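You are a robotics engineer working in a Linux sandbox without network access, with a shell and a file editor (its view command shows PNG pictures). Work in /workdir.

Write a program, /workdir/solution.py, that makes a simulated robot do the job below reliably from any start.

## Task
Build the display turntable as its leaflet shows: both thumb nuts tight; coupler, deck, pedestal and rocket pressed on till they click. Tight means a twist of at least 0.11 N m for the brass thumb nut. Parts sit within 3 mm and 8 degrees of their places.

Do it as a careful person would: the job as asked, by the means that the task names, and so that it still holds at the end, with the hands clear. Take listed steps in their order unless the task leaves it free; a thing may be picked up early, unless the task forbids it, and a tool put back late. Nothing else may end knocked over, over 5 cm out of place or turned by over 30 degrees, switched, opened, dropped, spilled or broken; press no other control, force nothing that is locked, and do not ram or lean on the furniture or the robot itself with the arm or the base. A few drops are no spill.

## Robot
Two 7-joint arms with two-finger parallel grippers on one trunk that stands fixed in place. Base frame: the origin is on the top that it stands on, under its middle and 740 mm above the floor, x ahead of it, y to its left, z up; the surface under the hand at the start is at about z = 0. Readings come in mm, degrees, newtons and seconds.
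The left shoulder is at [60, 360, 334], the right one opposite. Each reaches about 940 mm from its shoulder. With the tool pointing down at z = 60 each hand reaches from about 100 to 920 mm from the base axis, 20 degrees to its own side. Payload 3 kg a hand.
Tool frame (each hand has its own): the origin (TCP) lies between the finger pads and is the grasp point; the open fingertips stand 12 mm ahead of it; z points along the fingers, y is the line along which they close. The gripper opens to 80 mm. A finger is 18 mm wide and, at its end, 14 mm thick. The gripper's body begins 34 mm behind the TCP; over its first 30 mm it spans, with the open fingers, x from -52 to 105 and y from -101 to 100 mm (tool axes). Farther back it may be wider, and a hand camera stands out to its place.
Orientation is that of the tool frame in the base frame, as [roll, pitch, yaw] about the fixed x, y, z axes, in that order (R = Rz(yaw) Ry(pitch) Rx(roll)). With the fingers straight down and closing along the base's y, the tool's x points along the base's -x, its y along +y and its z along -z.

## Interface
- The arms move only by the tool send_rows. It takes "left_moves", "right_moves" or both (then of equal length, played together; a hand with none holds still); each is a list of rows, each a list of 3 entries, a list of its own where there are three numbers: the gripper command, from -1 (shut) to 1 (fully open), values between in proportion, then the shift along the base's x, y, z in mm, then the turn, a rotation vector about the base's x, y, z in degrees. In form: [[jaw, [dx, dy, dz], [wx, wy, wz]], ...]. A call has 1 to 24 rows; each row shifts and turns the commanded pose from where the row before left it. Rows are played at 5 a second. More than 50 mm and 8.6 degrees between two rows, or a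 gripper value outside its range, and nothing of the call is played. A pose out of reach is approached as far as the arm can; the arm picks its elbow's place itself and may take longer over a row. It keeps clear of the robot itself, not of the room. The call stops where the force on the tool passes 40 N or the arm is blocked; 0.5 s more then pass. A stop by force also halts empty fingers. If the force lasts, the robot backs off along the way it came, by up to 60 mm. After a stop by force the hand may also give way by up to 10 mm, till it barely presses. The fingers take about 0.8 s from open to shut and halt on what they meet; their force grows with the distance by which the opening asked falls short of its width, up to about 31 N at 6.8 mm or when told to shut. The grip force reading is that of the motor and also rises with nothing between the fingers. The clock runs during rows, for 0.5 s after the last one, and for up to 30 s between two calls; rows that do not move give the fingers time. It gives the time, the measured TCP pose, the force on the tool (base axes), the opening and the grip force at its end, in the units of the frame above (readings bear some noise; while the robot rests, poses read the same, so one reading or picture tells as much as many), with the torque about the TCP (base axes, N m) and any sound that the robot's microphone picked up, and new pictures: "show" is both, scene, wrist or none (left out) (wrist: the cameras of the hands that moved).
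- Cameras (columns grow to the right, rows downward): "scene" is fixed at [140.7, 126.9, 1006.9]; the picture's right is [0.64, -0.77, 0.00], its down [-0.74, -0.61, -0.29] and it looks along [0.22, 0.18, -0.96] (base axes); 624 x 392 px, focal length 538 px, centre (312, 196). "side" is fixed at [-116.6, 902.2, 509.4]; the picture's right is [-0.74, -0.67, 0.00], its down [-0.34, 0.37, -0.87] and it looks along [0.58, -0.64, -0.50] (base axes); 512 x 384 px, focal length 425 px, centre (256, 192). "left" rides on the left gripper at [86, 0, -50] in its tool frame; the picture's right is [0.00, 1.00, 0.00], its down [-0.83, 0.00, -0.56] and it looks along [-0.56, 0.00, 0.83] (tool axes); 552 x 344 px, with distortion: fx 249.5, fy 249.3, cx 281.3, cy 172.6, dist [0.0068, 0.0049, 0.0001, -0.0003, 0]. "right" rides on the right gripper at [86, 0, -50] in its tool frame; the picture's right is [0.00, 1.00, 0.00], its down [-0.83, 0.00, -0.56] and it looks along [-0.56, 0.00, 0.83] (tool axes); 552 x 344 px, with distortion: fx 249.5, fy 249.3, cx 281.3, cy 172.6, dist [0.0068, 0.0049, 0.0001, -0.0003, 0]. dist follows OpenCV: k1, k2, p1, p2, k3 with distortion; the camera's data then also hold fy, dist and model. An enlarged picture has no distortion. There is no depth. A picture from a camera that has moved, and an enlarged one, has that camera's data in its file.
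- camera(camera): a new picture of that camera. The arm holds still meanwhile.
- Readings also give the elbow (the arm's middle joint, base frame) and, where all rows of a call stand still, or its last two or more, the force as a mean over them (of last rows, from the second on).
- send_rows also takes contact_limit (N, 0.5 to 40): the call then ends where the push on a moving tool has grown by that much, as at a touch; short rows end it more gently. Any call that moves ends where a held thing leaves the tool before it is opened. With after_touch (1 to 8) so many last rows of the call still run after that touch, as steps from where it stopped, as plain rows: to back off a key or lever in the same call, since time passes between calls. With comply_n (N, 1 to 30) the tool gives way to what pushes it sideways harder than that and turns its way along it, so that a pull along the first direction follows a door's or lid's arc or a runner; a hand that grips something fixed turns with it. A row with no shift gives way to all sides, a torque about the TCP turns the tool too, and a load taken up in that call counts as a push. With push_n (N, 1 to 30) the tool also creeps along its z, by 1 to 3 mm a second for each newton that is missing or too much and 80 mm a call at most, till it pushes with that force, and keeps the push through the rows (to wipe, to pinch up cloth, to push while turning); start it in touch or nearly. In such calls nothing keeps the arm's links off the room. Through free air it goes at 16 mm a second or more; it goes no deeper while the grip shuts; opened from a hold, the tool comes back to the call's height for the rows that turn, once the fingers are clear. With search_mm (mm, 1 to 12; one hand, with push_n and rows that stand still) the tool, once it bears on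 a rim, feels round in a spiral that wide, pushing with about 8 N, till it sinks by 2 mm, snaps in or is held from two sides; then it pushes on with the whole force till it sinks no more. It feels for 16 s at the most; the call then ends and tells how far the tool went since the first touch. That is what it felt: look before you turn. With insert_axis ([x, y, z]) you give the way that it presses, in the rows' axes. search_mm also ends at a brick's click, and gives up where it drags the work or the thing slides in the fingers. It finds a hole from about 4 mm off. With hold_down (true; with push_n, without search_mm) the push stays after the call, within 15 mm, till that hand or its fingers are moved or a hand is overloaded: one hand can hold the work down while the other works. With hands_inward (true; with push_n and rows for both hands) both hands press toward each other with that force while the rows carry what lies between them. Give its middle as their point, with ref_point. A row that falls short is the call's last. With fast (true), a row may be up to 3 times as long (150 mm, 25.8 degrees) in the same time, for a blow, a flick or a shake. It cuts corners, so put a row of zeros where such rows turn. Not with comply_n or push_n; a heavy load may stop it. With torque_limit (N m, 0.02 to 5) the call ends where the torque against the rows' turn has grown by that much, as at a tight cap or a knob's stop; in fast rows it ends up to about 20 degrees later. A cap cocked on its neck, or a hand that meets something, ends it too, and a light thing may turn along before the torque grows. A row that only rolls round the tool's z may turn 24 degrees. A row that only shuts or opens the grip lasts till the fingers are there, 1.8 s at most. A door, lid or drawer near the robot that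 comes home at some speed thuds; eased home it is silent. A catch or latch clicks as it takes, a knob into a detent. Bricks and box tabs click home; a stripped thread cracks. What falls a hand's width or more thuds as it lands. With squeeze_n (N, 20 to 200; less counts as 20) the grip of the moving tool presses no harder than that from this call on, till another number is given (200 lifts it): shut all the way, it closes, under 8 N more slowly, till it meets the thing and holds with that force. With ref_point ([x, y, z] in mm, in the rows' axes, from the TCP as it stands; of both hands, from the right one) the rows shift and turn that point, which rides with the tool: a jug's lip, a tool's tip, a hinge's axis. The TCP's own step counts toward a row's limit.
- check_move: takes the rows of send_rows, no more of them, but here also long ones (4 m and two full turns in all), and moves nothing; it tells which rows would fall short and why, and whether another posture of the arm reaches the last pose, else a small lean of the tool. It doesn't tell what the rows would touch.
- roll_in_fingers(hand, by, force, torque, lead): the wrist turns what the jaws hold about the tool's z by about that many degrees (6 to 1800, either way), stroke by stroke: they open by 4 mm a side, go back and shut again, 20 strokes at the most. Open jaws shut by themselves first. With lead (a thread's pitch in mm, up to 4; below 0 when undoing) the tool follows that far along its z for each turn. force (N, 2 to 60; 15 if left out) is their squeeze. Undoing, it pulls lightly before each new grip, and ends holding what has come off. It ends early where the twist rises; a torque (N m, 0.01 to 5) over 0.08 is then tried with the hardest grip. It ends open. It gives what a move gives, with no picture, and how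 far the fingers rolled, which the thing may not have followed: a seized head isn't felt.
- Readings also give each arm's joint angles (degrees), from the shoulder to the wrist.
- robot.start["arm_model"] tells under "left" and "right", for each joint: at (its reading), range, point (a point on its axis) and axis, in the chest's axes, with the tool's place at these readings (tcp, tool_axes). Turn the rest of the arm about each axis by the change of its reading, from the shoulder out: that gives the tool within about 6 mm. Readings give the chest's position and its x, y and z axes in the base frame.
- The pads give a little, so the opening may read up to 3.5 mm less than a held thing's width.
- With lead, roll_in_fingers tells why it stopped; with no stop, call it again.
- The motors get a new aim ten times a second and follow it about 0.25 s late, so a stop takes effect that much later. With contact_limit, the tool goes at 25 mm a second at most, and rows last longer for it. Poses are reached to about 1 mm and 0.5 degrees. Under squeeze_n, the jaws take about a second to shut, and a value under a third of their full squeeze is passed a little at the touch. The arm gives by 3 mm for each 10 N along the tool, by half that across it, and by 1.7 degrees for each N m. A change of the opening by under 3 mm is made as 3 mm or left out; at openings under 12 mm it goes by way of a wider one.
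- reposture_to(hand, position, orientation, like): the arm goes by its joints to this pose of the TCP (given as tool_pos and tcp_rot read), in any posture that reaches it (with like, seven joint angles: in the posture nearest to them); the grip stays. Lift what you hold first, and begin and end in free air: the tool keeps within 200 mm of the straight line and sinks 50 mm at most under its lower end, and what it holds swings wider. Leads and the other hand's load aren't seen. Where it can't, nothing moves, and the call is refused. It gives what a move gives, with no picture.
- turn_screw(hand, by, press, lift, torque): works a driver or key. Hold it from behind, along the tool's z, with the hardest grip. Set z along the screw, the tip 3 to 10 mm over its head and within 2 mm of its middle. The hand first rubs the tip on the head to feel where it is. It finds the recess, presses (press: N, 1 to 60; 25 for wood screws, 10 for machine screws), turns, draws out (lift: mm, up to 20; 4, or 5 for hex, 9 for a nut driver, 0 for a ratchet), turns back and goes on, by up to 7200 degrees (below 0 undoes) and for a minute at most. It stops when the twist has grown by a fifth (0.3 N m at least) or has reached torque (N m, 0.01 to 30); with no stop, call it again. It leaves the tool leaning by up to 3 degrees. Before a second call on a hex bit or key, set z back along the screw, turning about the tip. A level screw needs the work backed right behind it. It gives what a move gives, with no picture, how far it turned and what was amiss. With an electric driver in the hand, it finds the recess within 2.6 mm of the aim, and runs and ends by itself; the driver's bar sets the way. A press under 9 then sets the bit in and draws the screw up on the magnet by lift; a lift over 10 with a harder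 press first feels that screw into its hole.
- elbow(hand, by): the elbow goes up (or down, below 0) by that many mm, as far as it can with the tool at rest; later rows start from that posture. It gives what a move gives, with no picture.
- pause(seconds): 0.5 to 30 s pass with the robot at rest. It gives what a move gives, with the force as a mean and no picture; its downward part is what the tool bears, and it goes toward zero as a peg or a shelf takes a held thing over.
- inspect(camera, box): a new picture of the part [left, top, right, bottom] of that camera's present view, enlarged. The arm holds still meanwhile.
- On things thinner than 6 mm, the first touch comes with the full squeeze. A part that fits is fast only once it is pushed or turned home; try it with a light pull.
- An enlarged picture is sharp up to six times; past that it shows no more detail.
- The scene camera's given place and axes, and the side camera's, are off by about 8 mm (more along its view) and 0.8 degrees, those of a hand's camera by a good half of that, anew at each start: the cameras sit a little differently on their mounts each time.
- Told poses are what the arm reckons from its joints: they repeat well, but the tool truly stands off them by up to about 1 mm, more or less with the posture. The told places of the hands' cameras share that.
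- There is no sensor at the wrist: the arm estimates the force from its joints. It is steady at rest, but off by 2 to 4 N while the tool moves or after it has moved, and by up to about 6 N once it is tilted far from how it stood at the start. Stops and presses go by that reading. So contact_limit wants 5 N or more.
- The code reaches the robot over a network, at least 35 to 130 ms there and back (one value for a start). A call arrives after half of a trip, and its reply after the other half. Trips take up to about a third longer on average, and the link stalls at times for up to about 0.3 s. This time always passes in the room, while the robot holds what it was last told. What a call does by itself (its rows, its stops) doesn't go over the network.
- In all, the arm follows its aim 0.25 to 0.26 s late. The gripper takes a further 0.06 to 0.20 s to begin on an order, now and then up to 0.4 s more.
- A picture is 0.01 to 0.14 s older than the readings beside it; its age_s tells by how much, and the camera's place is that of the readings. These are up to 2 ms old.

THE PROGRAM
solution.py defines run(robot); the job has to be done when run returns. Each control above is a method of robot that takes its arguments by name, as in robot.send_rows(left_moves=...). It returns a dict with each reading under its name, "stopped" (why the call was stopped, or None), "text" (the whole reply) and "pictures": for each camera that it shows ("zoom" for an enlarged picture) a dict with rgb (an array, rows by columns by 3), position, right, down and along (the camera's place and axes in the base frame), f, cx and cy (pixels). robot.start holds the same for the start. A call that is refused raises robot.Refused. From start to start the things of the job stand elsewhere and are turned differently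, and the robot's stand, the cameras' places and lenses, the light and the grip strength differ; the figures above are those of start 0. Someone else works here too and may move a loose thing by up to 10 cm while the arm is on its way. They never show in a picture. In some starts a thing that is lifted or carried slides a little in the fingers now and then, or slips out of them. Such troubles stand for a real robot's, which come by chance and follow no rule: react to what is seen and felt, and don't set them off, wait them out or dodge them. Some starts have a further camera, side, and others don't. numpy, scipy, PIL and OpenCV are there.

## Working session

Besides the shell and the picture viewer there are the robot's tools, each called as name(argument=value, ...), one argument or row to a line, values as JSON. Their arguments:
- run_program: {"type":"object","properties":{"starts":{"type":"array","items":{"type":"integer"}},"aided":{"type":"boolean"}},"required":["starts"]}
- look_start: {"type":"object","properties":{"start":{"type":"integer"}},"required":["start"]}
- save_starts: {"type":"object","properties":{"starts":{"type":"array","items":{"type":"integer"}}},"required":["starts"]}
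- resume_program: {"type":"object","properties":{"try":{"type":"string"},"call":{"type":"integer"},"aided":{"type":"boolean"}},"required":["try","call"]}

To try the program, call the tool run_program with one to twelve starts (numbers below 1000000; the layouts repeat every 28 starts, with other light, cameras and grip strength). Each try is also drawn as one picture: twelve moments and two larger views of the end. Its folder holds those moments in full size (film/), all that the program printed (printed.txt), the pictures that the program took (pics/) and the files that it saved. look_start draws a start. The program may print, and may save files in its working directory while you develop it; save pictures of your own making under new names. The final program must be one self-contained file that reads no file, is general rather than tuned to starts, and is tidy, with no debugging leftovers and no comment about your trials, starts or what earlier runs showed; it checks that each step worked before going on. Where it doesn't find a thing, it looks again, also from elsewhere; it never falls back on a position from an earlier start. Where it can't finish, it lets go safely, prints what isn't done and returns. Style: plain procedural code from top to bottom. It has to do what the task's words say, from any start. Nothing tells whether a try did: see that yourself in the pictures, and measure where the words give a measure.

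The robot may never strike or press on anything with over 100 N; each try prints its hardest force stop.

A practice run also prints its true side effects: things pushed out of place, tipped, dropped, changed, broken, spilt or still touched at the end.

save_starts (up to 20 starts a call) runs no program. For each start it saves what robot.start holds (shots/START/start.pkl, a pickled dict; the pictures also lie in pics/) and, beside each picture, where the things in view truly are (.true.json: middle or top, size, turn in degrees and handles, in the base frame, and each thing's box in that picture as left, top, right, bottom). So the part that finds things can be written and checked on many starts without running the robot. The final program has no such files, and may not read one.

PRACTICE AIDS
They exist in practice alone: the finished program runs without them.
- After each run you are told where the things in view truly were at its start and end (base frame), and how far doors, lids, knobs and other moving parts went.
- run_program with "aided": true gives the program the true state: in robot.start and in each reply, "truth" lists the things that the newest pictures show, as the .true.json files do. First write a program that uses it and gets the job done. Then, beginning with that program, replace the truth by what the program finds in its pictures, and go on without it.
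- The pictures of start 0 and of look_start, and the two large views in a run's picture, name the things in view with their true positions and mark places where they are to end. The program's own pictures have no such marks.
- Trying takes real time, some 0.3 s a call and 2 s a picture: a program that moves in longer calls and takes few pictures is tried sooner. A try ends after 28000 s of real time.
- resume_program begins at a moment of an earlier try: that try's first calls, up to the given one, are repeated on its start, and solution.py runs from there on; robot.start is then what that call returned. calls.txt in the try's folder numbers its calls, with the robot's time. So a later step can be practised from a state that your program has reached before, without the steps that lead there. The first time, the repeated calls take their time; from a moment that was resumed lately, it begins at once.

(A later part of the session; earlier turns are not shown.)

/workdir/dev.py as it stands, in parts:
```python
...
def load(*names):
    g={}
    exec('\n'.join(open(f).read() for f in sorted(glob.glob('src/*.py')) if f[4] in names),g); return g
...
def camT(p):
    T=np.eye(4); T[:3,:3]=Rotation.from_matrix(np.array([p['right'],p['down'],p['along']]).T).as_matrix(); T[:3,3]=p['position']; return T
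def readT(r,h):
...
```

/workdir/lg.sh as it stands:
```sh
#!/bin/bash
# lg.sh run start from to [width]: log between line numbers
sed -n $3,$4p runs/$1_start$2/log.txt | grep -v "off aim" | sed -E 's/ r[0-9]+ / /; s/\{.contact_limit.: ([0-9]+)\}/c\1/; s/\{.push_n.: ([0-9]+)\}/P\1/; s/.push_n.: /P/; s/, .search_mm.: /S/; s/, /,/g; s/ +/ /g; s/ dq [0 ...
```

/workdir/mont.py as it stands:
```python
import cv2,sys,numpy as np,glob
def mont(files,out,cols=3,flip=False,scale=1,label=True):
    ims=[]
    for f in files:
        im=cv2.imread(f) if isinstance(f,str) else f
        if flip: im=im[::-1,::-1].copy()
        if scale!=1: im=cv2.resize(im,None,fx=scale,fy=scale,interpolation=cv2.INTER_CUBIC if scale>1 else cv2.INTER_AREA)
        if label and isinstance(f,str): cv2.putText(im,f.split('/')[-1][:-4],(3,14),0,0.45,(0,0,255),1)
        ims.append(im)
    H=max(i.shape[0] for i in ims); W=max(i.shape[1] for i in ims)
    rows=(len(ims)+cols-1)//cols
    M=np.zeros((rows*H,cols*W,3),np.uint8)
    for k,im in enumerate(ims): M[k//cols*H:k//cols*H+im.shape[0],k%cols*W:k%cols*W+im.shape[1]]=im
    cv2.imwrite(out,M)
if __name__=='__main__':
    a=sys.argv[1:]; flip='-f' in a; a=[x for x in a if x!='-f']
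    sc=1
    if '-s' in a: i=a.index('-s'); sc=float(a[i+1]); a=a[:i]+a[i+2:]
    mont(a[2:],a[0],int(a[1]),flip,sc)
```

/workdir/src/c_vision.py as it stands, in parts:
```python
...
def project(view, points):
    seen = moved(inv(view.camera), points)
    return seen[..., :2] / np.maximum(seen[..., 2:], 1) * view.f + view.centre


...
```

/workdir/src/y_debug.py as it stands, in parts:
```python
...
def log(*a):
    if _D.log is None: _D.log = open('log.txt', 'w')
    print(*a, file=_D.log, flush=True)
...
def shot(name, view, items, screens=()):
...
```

View /workdir/runs/040_start113/film.png

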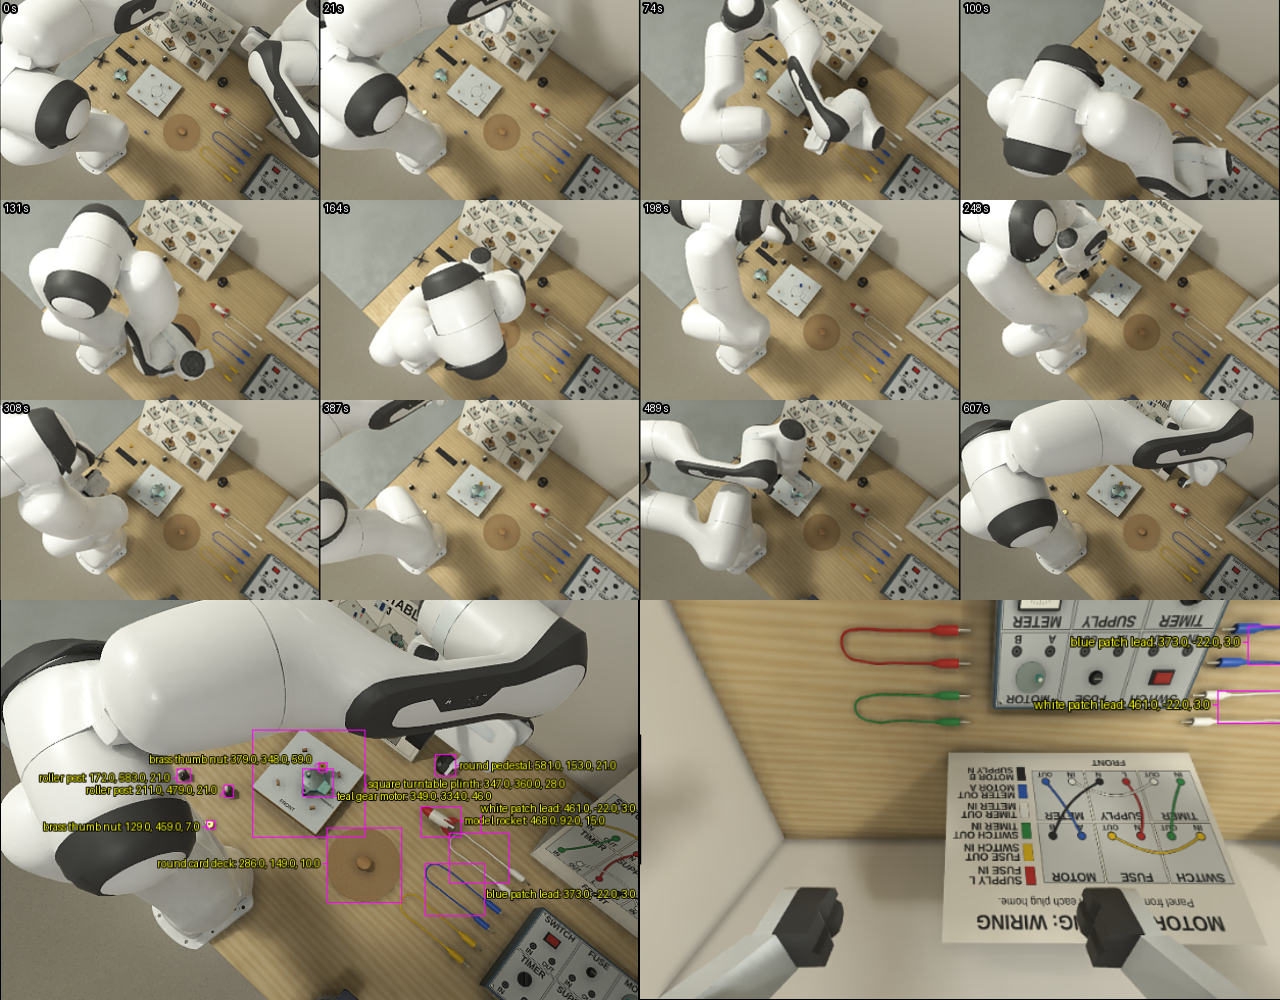

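```bash
cd /workdir; export OMP_NUM_THREADS=1; cat > t23.py <<'E'
from dev import *
import json
# rectified top views from the right hand's start picture and survey pictures
out=[]
for r in sys.argv[1:]:
    canvas=np.zeros((250,500,3),np.uint8)
    xs,ys=np.meshgrid(np.arange(1000,0,-4),np.arange(1000,-1000,-4),indexing='ij'); P=np.stack([xs,ys,0*xs],-1).astype(float)
    for f in sorted(glob.glob(f'{r}/pics/000_*.json'),key=lambda f:'scene' not in f):
        if 'side' in f or 'true' in f: continue
        p=json.load(open(f)); im=cv2.imread(f[:-5]+'.png')
        if 'position' not in p: print(p); break
        v=SimpleNamespace(camera=camT(p),f=p.get('f',p.get('fx')),centre=np.array([p['cx'],p['cy']]))
        px=np.float32(project(v,P)); w=cv2.remap(im,px,None,cv2.INTER_LINEAR); m=w.sum(2)>0
        canvas[m]=w[m]
    for x in (600,700,800): cv2.line(canvas,(0,(1000-x)//4),(30,(1000-x)//4),(0,0,255),1); cv2.line(canvas,(240,(1000-x)//4),(260,(1000-x)//4),(0,0,255),1); cv2.putText(canvas,str(x),(32,(1000-x)//4+4),0,0.35,(0,0,255))
    cv2.putText(canvas,r[-8:],(400,12),0,0.45,(0,0,255))
    out.append(canvas)
cv2.imwrite('/tmp/m.png',np.vstack([np.hstack(out[i:i+2]) for i in range(0,len(out),2)]))
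E
python t23.py runs/040_start{112,113,114,117,121,123}
```

```text
(no output)
```

View /tmp/m.png

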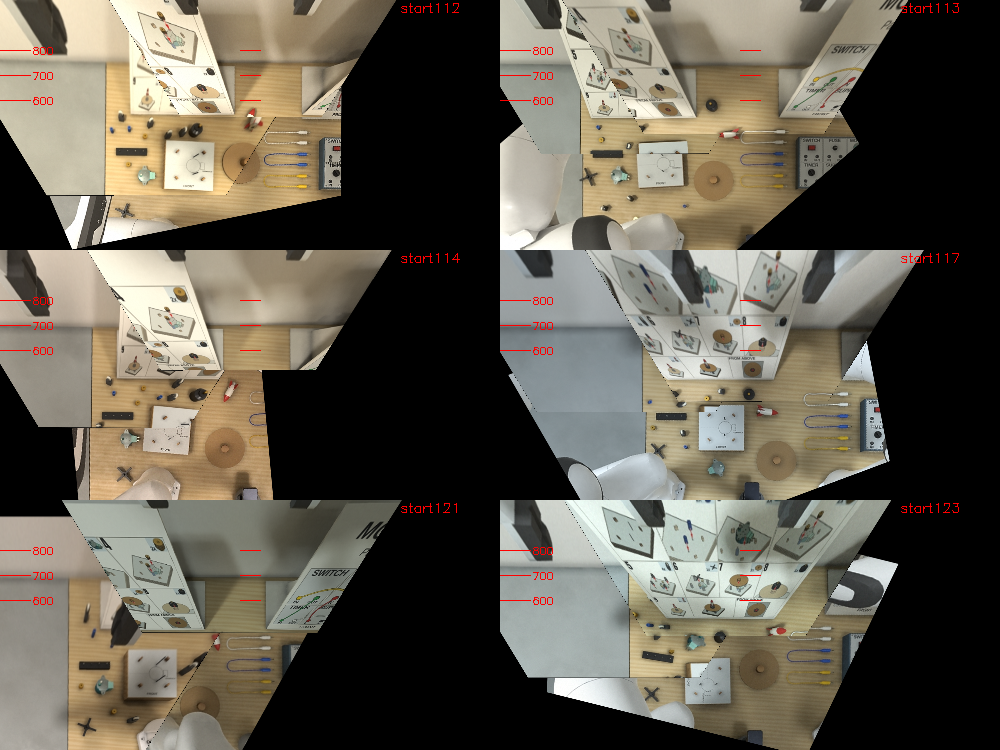

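```bash
cd /workdir; for a in "122 268 277" "122 1105 1140" "123 311 316" "121 270 276" "112 299 303" "121 514 521"; do echo "--- $a"; ./lg.sh 040 $a 260; done
```

```text
--- 122 268 277
close 0.38 nut [517.69 429.21 9.02] lean 90 yaw 2 sure 0.35 T[518.0,429.0,7.0] y119.0 t0 d0.4
 #205 t316.4 send5 [526.3,451.3,175.3] [D,14.8,-5.2] F[-0.1,-0.3,-1.2] w80.0 
 #206 t318.3 repo0 [622.4,426.1,350.2] [-173.6,-2.6,25.1] F[0.0,-1.5,-0] w80.0 
 #207 t321.0 repo0 [643.0,268.1,346.5] [-174.6,2.3,75.7] F[-0.1,-0.6,0] w80.0 dq 138 dp [158.22 385.34 9]  stopped the force on the tool passed its limit at 43 N (the readings are from after the stop)
TROUBLE the arm has stopped short
===== nut False 321.0
 #208 t322.3 repo0 [642.2,315.5,350.9] [-173.1,0.4,82.5] F[0.5,0.0,-0] w80.0 dq 58 dp [268. -447.9 -75]  stopped the force on the tool passed its limit at 68 N (the readings are from after the stop)
TROUBLE the arm has stopped short
===== nut False 322.3
--- 122 1105 1140
lost rocket [466.49 -158.36 15.21] lean 102 yaw -220 sure 0.12 T[466.0,-156.0,14.0] y-145.0 t100 d2.4
 #857 t1405.7 send5 [461.7,-158.9,173.4] [D,7.2,-36.0] F[0.7,-1.6,-0.8] w80.0 
 #858 t1411.5 repo0 [485.2,-117.4,336.5] [D,-33.9,-179.7] F[1.0,-2.2,-0.9] w80.0 
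 #862 t1415.7 repo0 [484.8,91.7,336.8] [D,-34.1,180.0] F[-1.0,-0.8,0.6] w80.0 
 #866 t1420.6 repo0 [485.2,302.4,336.2] [D,-34.0,-179.9] F[0.5,-0.9,-0.4] w80.0 
 #870 t1423.8 repo0 [484.9,512.3,336.4] [D,-33.9,179.8] F[-0.7,0.2,0.4] w80.0 
 #874 t1427.3 repo0 [485.2,722.1,336.5] [D,-34.0,180.0] F[-0.2,0.7,0.3] w80.0 
 #878 t1436.0 repo0 [515.5,359.8,278.7] [177.0,-18.6,176.6] F[1.2,-1.5,0] w80.0 dq 11 dp [0.07 0.08 -0] 
 #879 t1438.1 repo0 [310.5,151.4,206.8] [D,-9.9,-180.0] F[-0.9,-1.2,0.3] w80.0 
plinth [341.44 149.44 -0.76 -0. -0. -125.53] [0.89,0.89,0.89,0.89] T[342.0,150.0,28.0] y-126.0 t0 d0.8
leaflets [([633.68,173.08, -0. , 0. , 0. ,-89.93])]
new rack [477.35 337.03 6.7 ] lean 0 yaw 68 sure 0.49 T[478.0,338.0,7.0] y-113.0 t0 d1.2
new rocket [466.6 -155.52 13.58] lean 95 yaw -217 sure 0.47 T[466.0,-156.0,14.0] y-145.0 t100 d0.8
stock ['leaflet:1.00','plinth:1.00','rack:0.49','rocket:0.47']
plan (100,True,([462.42,-152.88, 18.19, 156.71, -45.24, 49.41]),([47., 24., 1.,119.,-69., 10.,-99.])) rocket [466.6 -155.52 13.58] lean 95 yaw -217 sure 0.47 
 #883 t1446.2 repo0 [463.0,-152.9,175.3] [D,-34.9,-32.3] F[-0.1,-2.7,0.4] w80.0 
 #884 t1447.4 send3 [462.9,-152.7,88.3] [D,-35.0,-32.2] F[0.7,-1.6,0.9] w80.0 
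close 0.45 rocket [467.13 -156.29 13.58] lean 95 yaw -218 sure 0.31 T[466.0,-156.0,14.0] y-145.0 t100 d1.2
 #888 t1451.0 send5 [462.0,-152.1,174.9] [D,-34.8,-32.2] F[0.0,-2.6,-1.3] w80.0 
 #889 t1452.5 repo0 [666.2,-23.0,412.0] [167.0,-53.9,11.3] F[0.3,-4.9,-2] w80.0 
 #890 t1453.8 repo0 [717.5,91.5,416.0] [162.0,-50.9,34.2] F[-3.3,-4.6,0] w80.0 dq 34 dp [26.16 -425.03 -3]  stopped the force on the tool passed its limit at 89 N (the readings are from after the stop)
TROUBLE the arm has stopped short
===== rocket False 1453.8
 #891 t1455.1 repo0 [715.4,105.5,415.0] [160.6,-49.8,37.9] F[-1.2,-3.3,-1] w79.7 dq 47 dp [56.52 -393.57 26]  stopped the force on the tool passed its limit at 40 N (the readings are from after the stop)
TROUBLE the arm has stopped short
===== rocket False 1455.1
 #892 t1456.8 repo0 [706.8,91.8,410.1] [148.8,-38.2,61.2] F[-5.0,-0.2,2] w76.3 dq 109 dp [222.02 209.04 73]  stopped the force on the tool passed its limit at 49 N (the readings are from after the stop)
TROUBLE the arm has stopped short
===== rocket False 1456.8
 #893 t1458.9 send1 [706.0,92.8,409.5] [148.8,-38.2,61.4] F[-3.3,-1.2,-2] w79.4 
 #894 t1460.2 repo0 [704.9,99.3,410.1] [149.0,-37.9,62.0] F[0.7,-4.1,-1] w80.0 dq 39 dp [48.73 -447.45 -1]  stopped the force on the tool passed its limit at 40 N (the readings are from after the stop)
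TROUBLE the arm has stopped short
 #895 t1463.1 repo0 [414.6,182.8,376.4] [D,-34.0,-179.9] F[-0.4,-1.1,1.7] w80.0 
--- 123 311 316
 #238 t393.8 send5 [557.8,448.9,174.8] [D,14.9,19.3] F[-0.5,1.4,0.7] w80.0 
 #239 t395.5 repo0 [643.8,420.3,352.8] [D,-0.6,44.8] F[-1.5,0.7,-0.3] w80.0 
 #240 t397.4 repo0 [650.6,355.1,349.9] [D,3.1,65.0] F[-1.8,1.3,-0.3] w80.0 dq 159 dp [172.16 471.68 12]  stopped the force on the tool passed its limit at 50 N (the readings are from after the stop)
TROUBLE the arm has stopped short
===== nut False 397.4
--- 121 270 276
close 0.40 nut [255.71 678.94 9.02] lean 90 yaw -269 sure 0.37 T[256.0,679.0,7.0] y-40.0 t0 d0.3
 #209 t346.6 send5 [253.8,683.9,175.1] [D,20.1,95.4] F[1.3,0.1,-0.3] w79.5 
 #210 t349.7 repo0 [613.1,427.8,342.6] [-160.9,10.2,140.4] F[0.6,-1.2,-1] w79.5 dq 30 dp [-32.39 167.02 -60]  stopped the force on the tool passed its limit at 139 N (the readings are from after the stop)
TROUBLE the arm has stopped short
===== nut False 349.7
--- 112 299 303
strokes 96 [363.35 245.49 63.87 -37.42 176.07 0. ] [-38. -49. 70. 164. 59. 56. 4.]
refused [-28. 13. 61. 150. 153. -26. -79.] [-38. -49. 70. 164. 59. 56. 4.] 4 reposture_to was refused: it found no way there; nothing moved
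TROUBLE reposture_to was refused: it found no way there; nothing moved
===== nut True 346.0
--- 121 514 521
===== nut True 804.7
 #385 t805.9 send1 [259.6,409.6,108.5] [D,0.3,36.0] F[0.3,0.3,0.3] w80.0 
strokes 96 [259.48 408.28 63.19 -90. 155.88 0. ] [66. -16. -68. 163. 146. -28. -90.]
 #386 t811.3 repo0 [566.8,443.9,254.4] [144.8,34.9,136.0] F[0.0,0.7,0] w80.0 
refused [65. -3. -75. 158. -0. -25. -44.] [66. -16. -68. 163. 146. -28. -90.] 4 reposture_to was refused: it found no way there; nothing moved
TROUBLE reposture_to was refused: it found no way there; nothing moved
 #387 t813.0 repo0 [616.8,314.1,323.7] [169.7,46.9,154.3] F[0.9,0.9,0] w80.0 
```

```bash
cd /workdir; for s in 112 113 114 115 116 117 118 119 120 121 122 123; do grep -n -E "^(close|lost)" runs/040_start$s/log.txt | awk -v s=$s '($1~/close/ && $2<0.56) || $1~/lost/ {print s, $0}' | sed -E 's/ +/ /g; s/, /,/g' | cut -c1-130; done | head -70; echo; cat runs/040_*/log.txt | grep "^close" | awk '{n[$3]++; s[$3]+=$2; if(!($3 in m)||$2<m[$3])m[$3]=$2} END{for(k in n)print k,n[k],s[k]/n[k],m[k]}'
```

```text
112 229:close 0.45 nut [338.52 487.96 9.02] lean 90 yaw -106 sure 0.41 T[338.0,487.0,7.0] y136.0 t0 d1.1
113 126:lost spacer [491.99 601.43 9.75] lean 0 yaw -0 sure 0.14 T[492.0,605.0,10.0] y16.0 t0 d3.6
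113 128:close 0.09 spacer [492.15 601.69 9.75] lean 0 yaw 0 sure 0.05 T[492.0,605.0,10.0] y16.0 t0 d3.3
113 242:close 0.45 nut [129.57 458.46 6.35] lean 0 yaw 0 sure 0.41 T[129.0,459.0,7.0] y-44.0 t0 d0.8
113 366:close 0.43 nut [129.7 458.61 6.35] lean 0 yaw 0 sure 0.40 T[129.0,459.0,7.0] y-44.0 t0 d0.8
114 89:lost spacer [426.35 542.83 9.75] lean 0 yaw -0 sure 0.20 T[425.0,541.0,10.0] y5.0 t0 d2.3
114 140:close 0.55 motor [244.67 462.97 17.35] lean 0 yaw -90 sure 0.21 T[245.0,464.0,18.0] y-90.0 t0 d1.1
114 184:lost spacer [426.24 540.65 9.75] lean 0 yaw -0 sure 0.00 T[309.0,298.0,37.0] y-117.0 t0 d269.5
116 718:close 0.53 pedestal [473.63 189.26 20.5 ] lean 0 yaw 0 sure 0.26 T[475.0,190.0,21.0] y-64.0 t0 d1.6
117 170:close 0.46 motor [130.06 143.31 17.35] lean 0 yaw -247 sure 0.27 T[130.0,144.0,18.0] y114.0 t0 d0.7
117 219:close 0.50 motor [130.21 143.39 17.35] lean 0 yaw -247 sure 0.29 T[130.0,144.0,18.0] y114.0 t0 d0.7
117 248:close 0.49 motor [129.85 143.33 17.35] lean 0 yaw -247 sure 0.29 T[130.0,144.0,18.0] y114.0 t0 d0.7
117 297:close 0.48 motor [130.01 143.26 17.35] lean 0 yaw -247 sure 0.29 T[130.0,144.0,18.0] y114.0 t0 d0.7
117 327:close 0.54 motor [130.08 143.32 17.35] lean 0 yaw -247 sure 0.30 T[130.0,144.0,18.0] y114.0 t0 d0.7
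120 235:lost spacer [414.97 14. 6.22] lean 90 yaw 22 sure 0.00 T[364.0,-56.0,6.0] y123.0 t90 d86.6
120 237:close 0.01 spacer [414.29 14.34 6.22] lean 90 yaw 23 sure 0.00 T[364.0,-56.0,6.0] y123.0 t90 d86.5
121 189:close 0.53 nut [154.19 549.74 6.35] lean 0 yaw -0 sure 0.49 T[155.0,550.0,7.0] y176.0 t0 d0.9
121 271:close 0.40 nut [255.71 678.94 9.02] lean 90 yaw -269 sure 0.37 T[256.0,679.0,7.0] y-40.0 t0 d0.3
121 321:lost nut [255.21 680.2 6.35] lean 0 yaw 0 sure 0.00 T[281.0,627.0,7.0] y-40.0 t0 d59.1
121 323:close 0.01 nut [255.35 680.25 6.35] lean 0 yaw 0 sure 0.00 T[281.0,627.0,7.0] y-40.0 t0 d59.1
122 268:close 0.38 nut [517.69 429.21 9.02] lean 90 yaw 2 sure 0.35 T[518.0,429.0,7.0] y119.0 t0 d0.4
122 1105:lost rocket [ 466.49 -158.36 15.21] lean 102 yaw -220 sure 0.12 T[466.0,-156.0,14.0] y-145.0 t100 d2.4
122 1124:close 0.45 rocket [ 467.13 -156.29 13.58] lean 95 yaw -218 sure 0.31 T[466.0,-156.0,14.0] y-145.0 t100 d1.2
123 219:lost spacer [444.88 242.52 6.22] lean 90 yaw -176 sure 0.00 T[249.0,195.0,37.0] y-37.0 t1 d201.6
123 220:close 0.52 nut [399.11 314.37 9.02] lean 90 yaw -9 sure 0.49 T[398.0,314.0,9.0] y81.0 t90 d1.2
123 310:close 0.45 nut [549.98 446.29 9.02] lean 90 yaw 17 sure 0.41 T[550.0,446.0,7.0] y136.0 t0 d0.3
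123 340:close 0.45 nut [549.24 445.62 9.02] lean 90 yaw -151 sure 0.41 T[550.0,446.0,7.0] y136.0 t0 d0.9
123 367:close 0.41 nut [548.22 445.77 9.02] lean 90 yaw -180 sure 0.37 T[550.0,446.0,7.0] y136.0 t0 d1.8

spacer 43 0.883023 0.01
nut 32 0.575937 0.01
rocket 11 0.742727 0.45
coupler 14 0.839286 0.73
motor 15 0.581333 0.46
pedestal 7 0.735714 0.53
deck 7 0.7 0.61
post 36 0.845 0.68
```

```bash
cd /workdir; cat > shot.sh <<'E'
#!/bin/bash
# shot.sh run start line: the dbg picture belonging to that log line
n=$(head -n $3 runs/$1_start$2/log.txt | grep "^  #" | tail -1 | sed -E 's/  #([0-9]+).*/\1/'); k=$(sed -n $3p runs/$1_start$2/log.txt | cut -d' ' -f1)
for f in runs/$1_start$2/dbg_*_$k.jpg; do c=$(basename $f | cut -c5-8); if [ $((10#$c)) -gt $n ]; then echo $f; break; fi; done
E
chmod +x shot.sh; python mont.py /tmp/m.png 3 -s 0.75 $(for a in "112 229" "113 242" "121 189" "121 271" "123 220" "123 310" "117 170" "122 1124" "116 718"; do ./shot.sh 040 $a; done)
```

```text
(no output)
```

View /tmp/m.png

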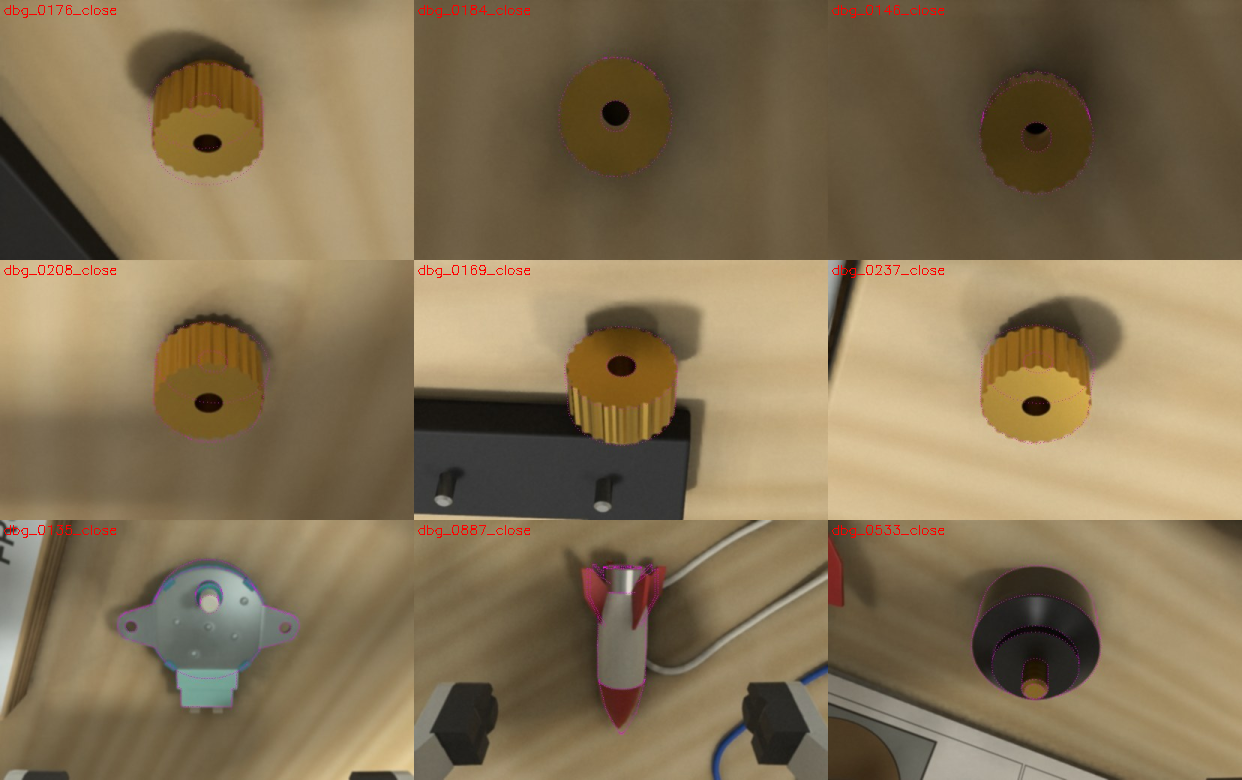

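```bash
cd /workdir; ./lg.sh 040 120 96 102 200; ./lg.sh 040 120 102 274 150 | grep -v "^new\|repo0\|send[1235] \|^lost\|leaflets" | head -48; for s in 117 119 120; do grep -n "passed its limit" runs/040_start$s/log.txt | cut -d: -f1 | tr '\n' ' '; done
```

```text
 #78 t113.2 send3 [466.8,304.0,89.4] [D,0.1,-135.0] F[-0.6,-0.5,-0.4] w11.5 
 #79 t114.8 send5 [466.7,304.6,175.3] [D,0.1,-134.9] F[-1.1,0.5,-1.3] w11.5 
mount [283.67 142.49 44.79 -73. 164.53 0. ] [-10. -47. 66. 167. 56. 53. 53.] 35
 #80 t117.5 repo0 [403.6,196.2,225.7] [D,0.5,-135.6] F[-1.7,0.2,1.2] w0.0 dq 43 dp [119.93 53.71 50.7 ] heard: thud; stopped the held thing left the tool
TROUBLE the spacer has slipped out of the fingers
TROUBLE the spacer has slipped out of the fingers
===== spacer False 117.5
plinth [314.59 158. -0.39 0. -0. -87.2 ] [0.84,0.83,0.86,0.98] T[314.0,158.0,28.0] y-87.0 t0 d0.6
stock ['coupler:0.51','deck:0.82','leaflet:1.00','motor:0.47','nut:0.54','nut:0.81','pedestal:0.61','plinth:1.00','post:0.49','post:0.50','post:0.52',
plan (271,False,([433.84,219.55, 13.72,-34.86,176.59, 0. ]),([20., -9., 0.,156., 0., 33., 43.])) spacer [428.52 217.37 6.22] lean 90 yaw 22 sure 0.82 
 #109 t176.3 send4 [433.9,219.4,84.3] [D,0.0,-157.7] F[-0.5,-1.2,1.1] w80.0 
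close 0.84 spacer [427.56 217.48 6.22] lean 90 yaw 22 sure 0.77 T[429.0,218.0,6.0] y112.0 t90 d1.5
 #115 t184.4 send9c9 [433.2,219.3,14.5] [D,0.0,-157.7] F[-0.3,0.0,1.2] w21.8 
hold spacer [-0.04 0.01 1.34 0.06 -1.13 0.18] 0.88
set down [421.25 14.32 15.06 37.19 -174.98 0.37] [41. 6. 3. 137. 1. 38. 67.] False
 #127 t199.7 send10c6 [421.9,14.2,14.4] [D,-1.3,-156.1] F[-0.8,-0.3,1.9] w10.6 stopped in row 10 TOUCH
plan (259,False,([420.73, 14.86, 13.72,-40.81,175.31, 0. ]),([42., 6., 2.,137., -0., 37., 70.])) spacer [415.57 12.32 6.22] lean 90 yaw 26 sure 0.34 
 #136 t211.7 send4 [420.6,14.3,83.5] [D,-0.2,-153.8] F[-0.9,0.2,1.1] w79.7 
close 0.80 spacer [414.58 15.31 6.22] lean 90 yaw 23 sure 0.73 T[416.0,16.0,6.0] y114.0 t90 d1.6
 #142 t219.1 send9c9 [420.1,17.8,14.7] [D,-0.2,-156.5] F[-1.0,-0.1,0.4] w21.4 
hold spacer [-0.1 -0.01 2.45 0.03 -0.22 0.37] 0.99
set down [421.18 14.28 16.17 37.38 -175.86 0.07] [44. 6. -0. 137. 0. 37. 67.] False
 #154 t233.7 send10c6 [421.1,14.1,14.8] [D,-0.3,-155.9] F[-2.2,0.1,3.4] w10.6 
plan (259,False,([421.12, 14.39, 13.72,-38.46,175.84, 0. ]),([46., 6., -2.,137., 0., 37., 68.])) spacer [415.9 11.99 6.22] lean 90 yaw 25 sure 0.81 
 #163 t246.1 send4 [421.2,14.1,83.7] [D,0.0,-155.3] F[-1.0,-0.2,0.7] w80.0 
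close 0.82 spacer [415.51 11.77 6.22] lean 90 yaw 24 sure 0.75 T[417.0,12.0,6.0] y114.0 t90 d1.5
 #169 t253.5 send9c9 [420.9,14.1,14.5] [D,0.1,-155.9] F[-1.2,0.1,1.8] w21.8 
hold spacer [-0.4 -0.04 1.78 0.04 -0.34 0.14] 0.96
set down [420.89 14.21 15.51 37.35 -175.74 0.11] [44. 6. 0. 137. 1. 37. 67.] False
 #181 t268.2 send10c6 [421.1,13.7,14.1] [D,-0.3,-155.9] F[-0.9,1.7,4.1] w10.6 
plan (259,False,([420.2 , 16.55, 13.72,-36.87,176.18, 0. ]),([44., 6., -0.,137., 0., 37., 67.])) spacer [414.94 14.24 6.22] lean 90 yaw 24 sure 0.81 
 #190 t280.6 send4 [420.3,16.2,83.4] [D,0.1,-156.4] F[-0.8,0.7,0.9] w79.4 
close 0.01 spacer [414.29 14.34 6.22] lean 90 yaw 23 sure 0.00 T[364.0,-56.0,6.0] y123.0 t90 d86.5
plan (273,False,([363.36,-55.44, 13.72, 86.83,157.67, -0. ]),([56., 8., -2.,134., 0., 38., -4.])) spacer [363.36 -55.44 6.22] lean 90 yaw -148 sure 0.
 #196 t289.4 send4 [363.6,-55.7,84.1] [D,0.0,122.1] F[-0.4,-0.9,1.1] w79.4 
close 0.69 spacer [363.54 -55.39 6.22] lean 90 yaw -147 sure 0.63 T[364.0,-56.0,6.0] y123.0 t90 d0.8
 #202 t296.4 send9c9 [363.8,-55.9,14.7] [D,0.0,122.6] F[-1.1,-0.2,0.8] w28.2 
hold spacer [-0.82 0.04 2.14 0.05 -0.62 -0.22] 1.0
set down [379.44 4.57 15.88 -72.98 -163.92 -0.39] [50. 3. -2. 141. 0. 37. -0.] False
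 #214 t311.2 send10c6 [379.7,4.4,14.3] [D,-0.7,131.9] F[-1.1,0.8,1.0] w19.2 stopped in row 10 TOUCH
TROUBLE there is no grasp that brings the spacer to its seat
458 859 654 334 
```

```bash
cd /workdir; flt(){ grep -v "^new\|repo0\|send[12345] \|^lost\|leaflets\|^stock\|^track\|^plinth\|^sharpen"; }; ./lg.sh 040 123 212 262 150 | flt; echo; ./lg.sh 040 122 590 800 150 | flt | head -52
```

```text
===== nut False 255.4
plan (120,False,([405.18, 300.49, 16.31,-176.11, 8.54, 31.05]),([6., -7., 3., 150., 2., 57.,-178.])) nut [399.02 313.15 9.02] lean 90 yaw -6 sure 0.82
close 0.52 nut [399.11 314.37 9.02] lean 90 yaw -9 sure 0.49 T[398.0,314.0,9.0] y81.0 t90 d1.2
plan (131,False,([407.24, 300.99, 16.4 ,-176.84, 13.41, 23.28]),([4., -10., 5., 154., 1., 51.,-180.])) nut [399.11 314.37 9.02] lean 90 yaw -9 sure 0.
close 0.57 nut [399.31 314.41 9.02] lean 90 yaw -9 sure 0.54 T[398.0,314.0,9.0] y81.0 t90 d1.4
 #178 t296.2 send9c9 [407.3,300.9,17.1] [D,15.2,-9.0] F[-2.3,0.1,0.4] w47.8 
hold nut [-0.94 -0.07 2.23 0.04 0.5 0.26] 0.59
set down [445.71 291.82 22.06 -121.43 -70.11 -62.54] [67. -4. -39. 155. -74. 61. -33.] True
 #190 t320.4 send10c6 [445.5,292.4,22.1] [D,-54.4,59.5] F[-1.2,-0.6,-0.3] w16.3 stopped in row 10 TOUCH
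plan (60,True,([446.2 ,294.94, 16. ,142.84,109.54, -0. ]),([12.,-10., -2.,157., -1., 33.,-95.])) nut [446.2 294.94 6.35] lean 0 yaw 60 sure 0.93 
close 0.68 nut [445.98 294.61 6.35] lean 0 yaw 60 sure 0.65 T[446.0,294.0,7.0] y-137.0 t0 d0.6

 #457 t815.5 send9c9 [352.6,376.3,19.5] [D,15.2,-26.5] F[-0.7,-2.1,0.9] w29.4 
TROUBLE the post has slipped out of the fingers
===== post False 819.1
plan (262,False,([431.08, 395.73, 14.5 ,-130.71, 123.75, 0. ]),([-5.,-13., -1.,161., -0., 33., 88.])) post [430.81 400.74 7. ] lean 90 yaw -60 sure 0.
close 0.90 post [431.78 400.96 7. ] lean 90 yaw 16 sure 0.34 T[432.0,402.0,7.0] y-178.0 t90 d1.1
 #491 t872.0 send9c9 [432.1,395.7,14.7] [D,0.0,-87.8] F[-0.6,-0.8,1.4] w28.5 
hold post [-0.66 0.07 0.96 0.08 0.06 -0.26] 0.92
set down [384.54 335.4 15.48 171.17 55.62 -0.09] [-56. -51. 71. 164. 60. 57. -182.] False
 #503 t894.2 send10c6 [384.8,335.3,14.6] [D,0.0,36.2] F[0.3,-0.2,1.6] w19.5  stopped in row 10 TOUCH
plan (276,False,([384.45,335.45, 14.51,171.06, 56.01, -0. ]),([-55., -50., 71., 164., 60., 56.,-181.])) post [380.41 332.49 7.01] lean 90 yaw -144 sur
close 0.93 post [380.62 332.5 7.01] lean 90 yaw -144 sure 0.38 T[380.0,332.0,7.0] y-54.0 t90 d0.8
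 #518 t918.4 send9c9 [384.3,335.1,15.2] [D,0.2,36.2] F[-1.0,-1.3,0.6] w29.4 
hold post [-0.14 -0.02 1.36 0.11 0.25 0.15] 0.91
set down [384.2 334.99 15.9 171.11 55.6 -0.38] [-55. -49. 70. 164. 59. 56. -181.] False
 #530 t934.6 send10c6 [384.4,334.8,15.0] [D,0.2,36.1] F[1.1,-3.4,0.0] w19.5  stopped in row 10 TOUCH
plan (276,False,([384.55,335.09, 14.53,171.1 , 55.91, -0. ]),([-55., -50., 71., 164., 60., 56.,-181.])) post [380.51 332.13 7.03] lean 90 yaw -144 sur
close 0.93 post [380.37 332.4 7.03] lean 90 yaw -144 sure 0.38 T[380.0,331.0,7.0] y-54.0 t90 d1.4
 #545 t960.1 send9c9 [384.4,334.8,15.0] [D,0.0,36.1] F[0.5,-1.8,-0.1] w29.1 
hold post [-0.15 -0.02 1.17 -0. 0.05 0.11] 0.89
set down [384.19 335.01 15.7 171.18 55.62 -0.07] [-56. -50. 71. 164. 60. 57. -181.] False
 #557 t976.6 send10c6 [384.0,334.4,14.8] [D,0.0,36.1] F[-1.4,-2.4,0.7] w19.5  stopped in row 10 TOUCH
plan (281,False,([384.42,334.94, 14.52,169.43, 55.5 , -7.4 ]),([-34., -26., 43., 165., 31., 43.,-163.])) post [380.13 331.79 7.03] lean 90 yaw -144 su
close 0.92 post [380.25 331.62 7.03] lean 90 yaw -144 sure 0.40 T[380.0,331.0,7.0] y-54.0 t90 d0.7
 #572 t1001.1 send9c9 [384.6,334.9,15.0] [D,4.9,36.2] F[-0.4,-1.5,0.4] w29.1 
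hold post [-0.33 -0.02 1.25 -0.09 -0.09 0.06] 0.85
set down [385.62 333.18 15.72 178.34 18.74 -7.65] [3. -20. 2. 165. 3. 39. -166.] False
 #584 t1018.3 send10c6 [386.0,333.1,15.0] [D,4.8,12.2] F[0.7,-1.4,3.4] w19.5  stopped in row 10 TOUCH
TROUBLE there is no grasp that brings the post to its seat
===== post False 1028.3
plan (279,False,([386.12, 333.28, 14.5 , 19.02,-173.99, 0.83]),([3.,-19., 1.,165., 3., 39., 14.])) post [380.94 332.13 7.02] lean 90 yaw -168 sure 0.4
close 0.91 post [379.74 331.33 7.02] lean 90 yaw -168 sure 0.31 T[380.0,332.0,7.0] y-78.0 t90 d0.7
 #599 t1045.9 send9c9 [385.1,332.0,15.2] [D,-4.9,-167.7] F[-0.9,-0.7,0.7] w29.4 
hold post [-0.11 0.15 2.92 0.13 -1.14 -0.3 ] 0.85
set down [385.51 331.9 17.4 -0. -173.86 -0. ] [4. -19. 1. 164. 1. 41. 4.] False
TROUBLE the post has slipped out of the fingers
===== post False 1056.9
plan (85,False,([343.38,345.79, 17.38,-39.42,160.59, 5.19]),([64., -2.,-39.,159.,133.,-18.,-84.])) post [344.62 346.44 10. ] lean 90 yaw -152 sure 0.4
```

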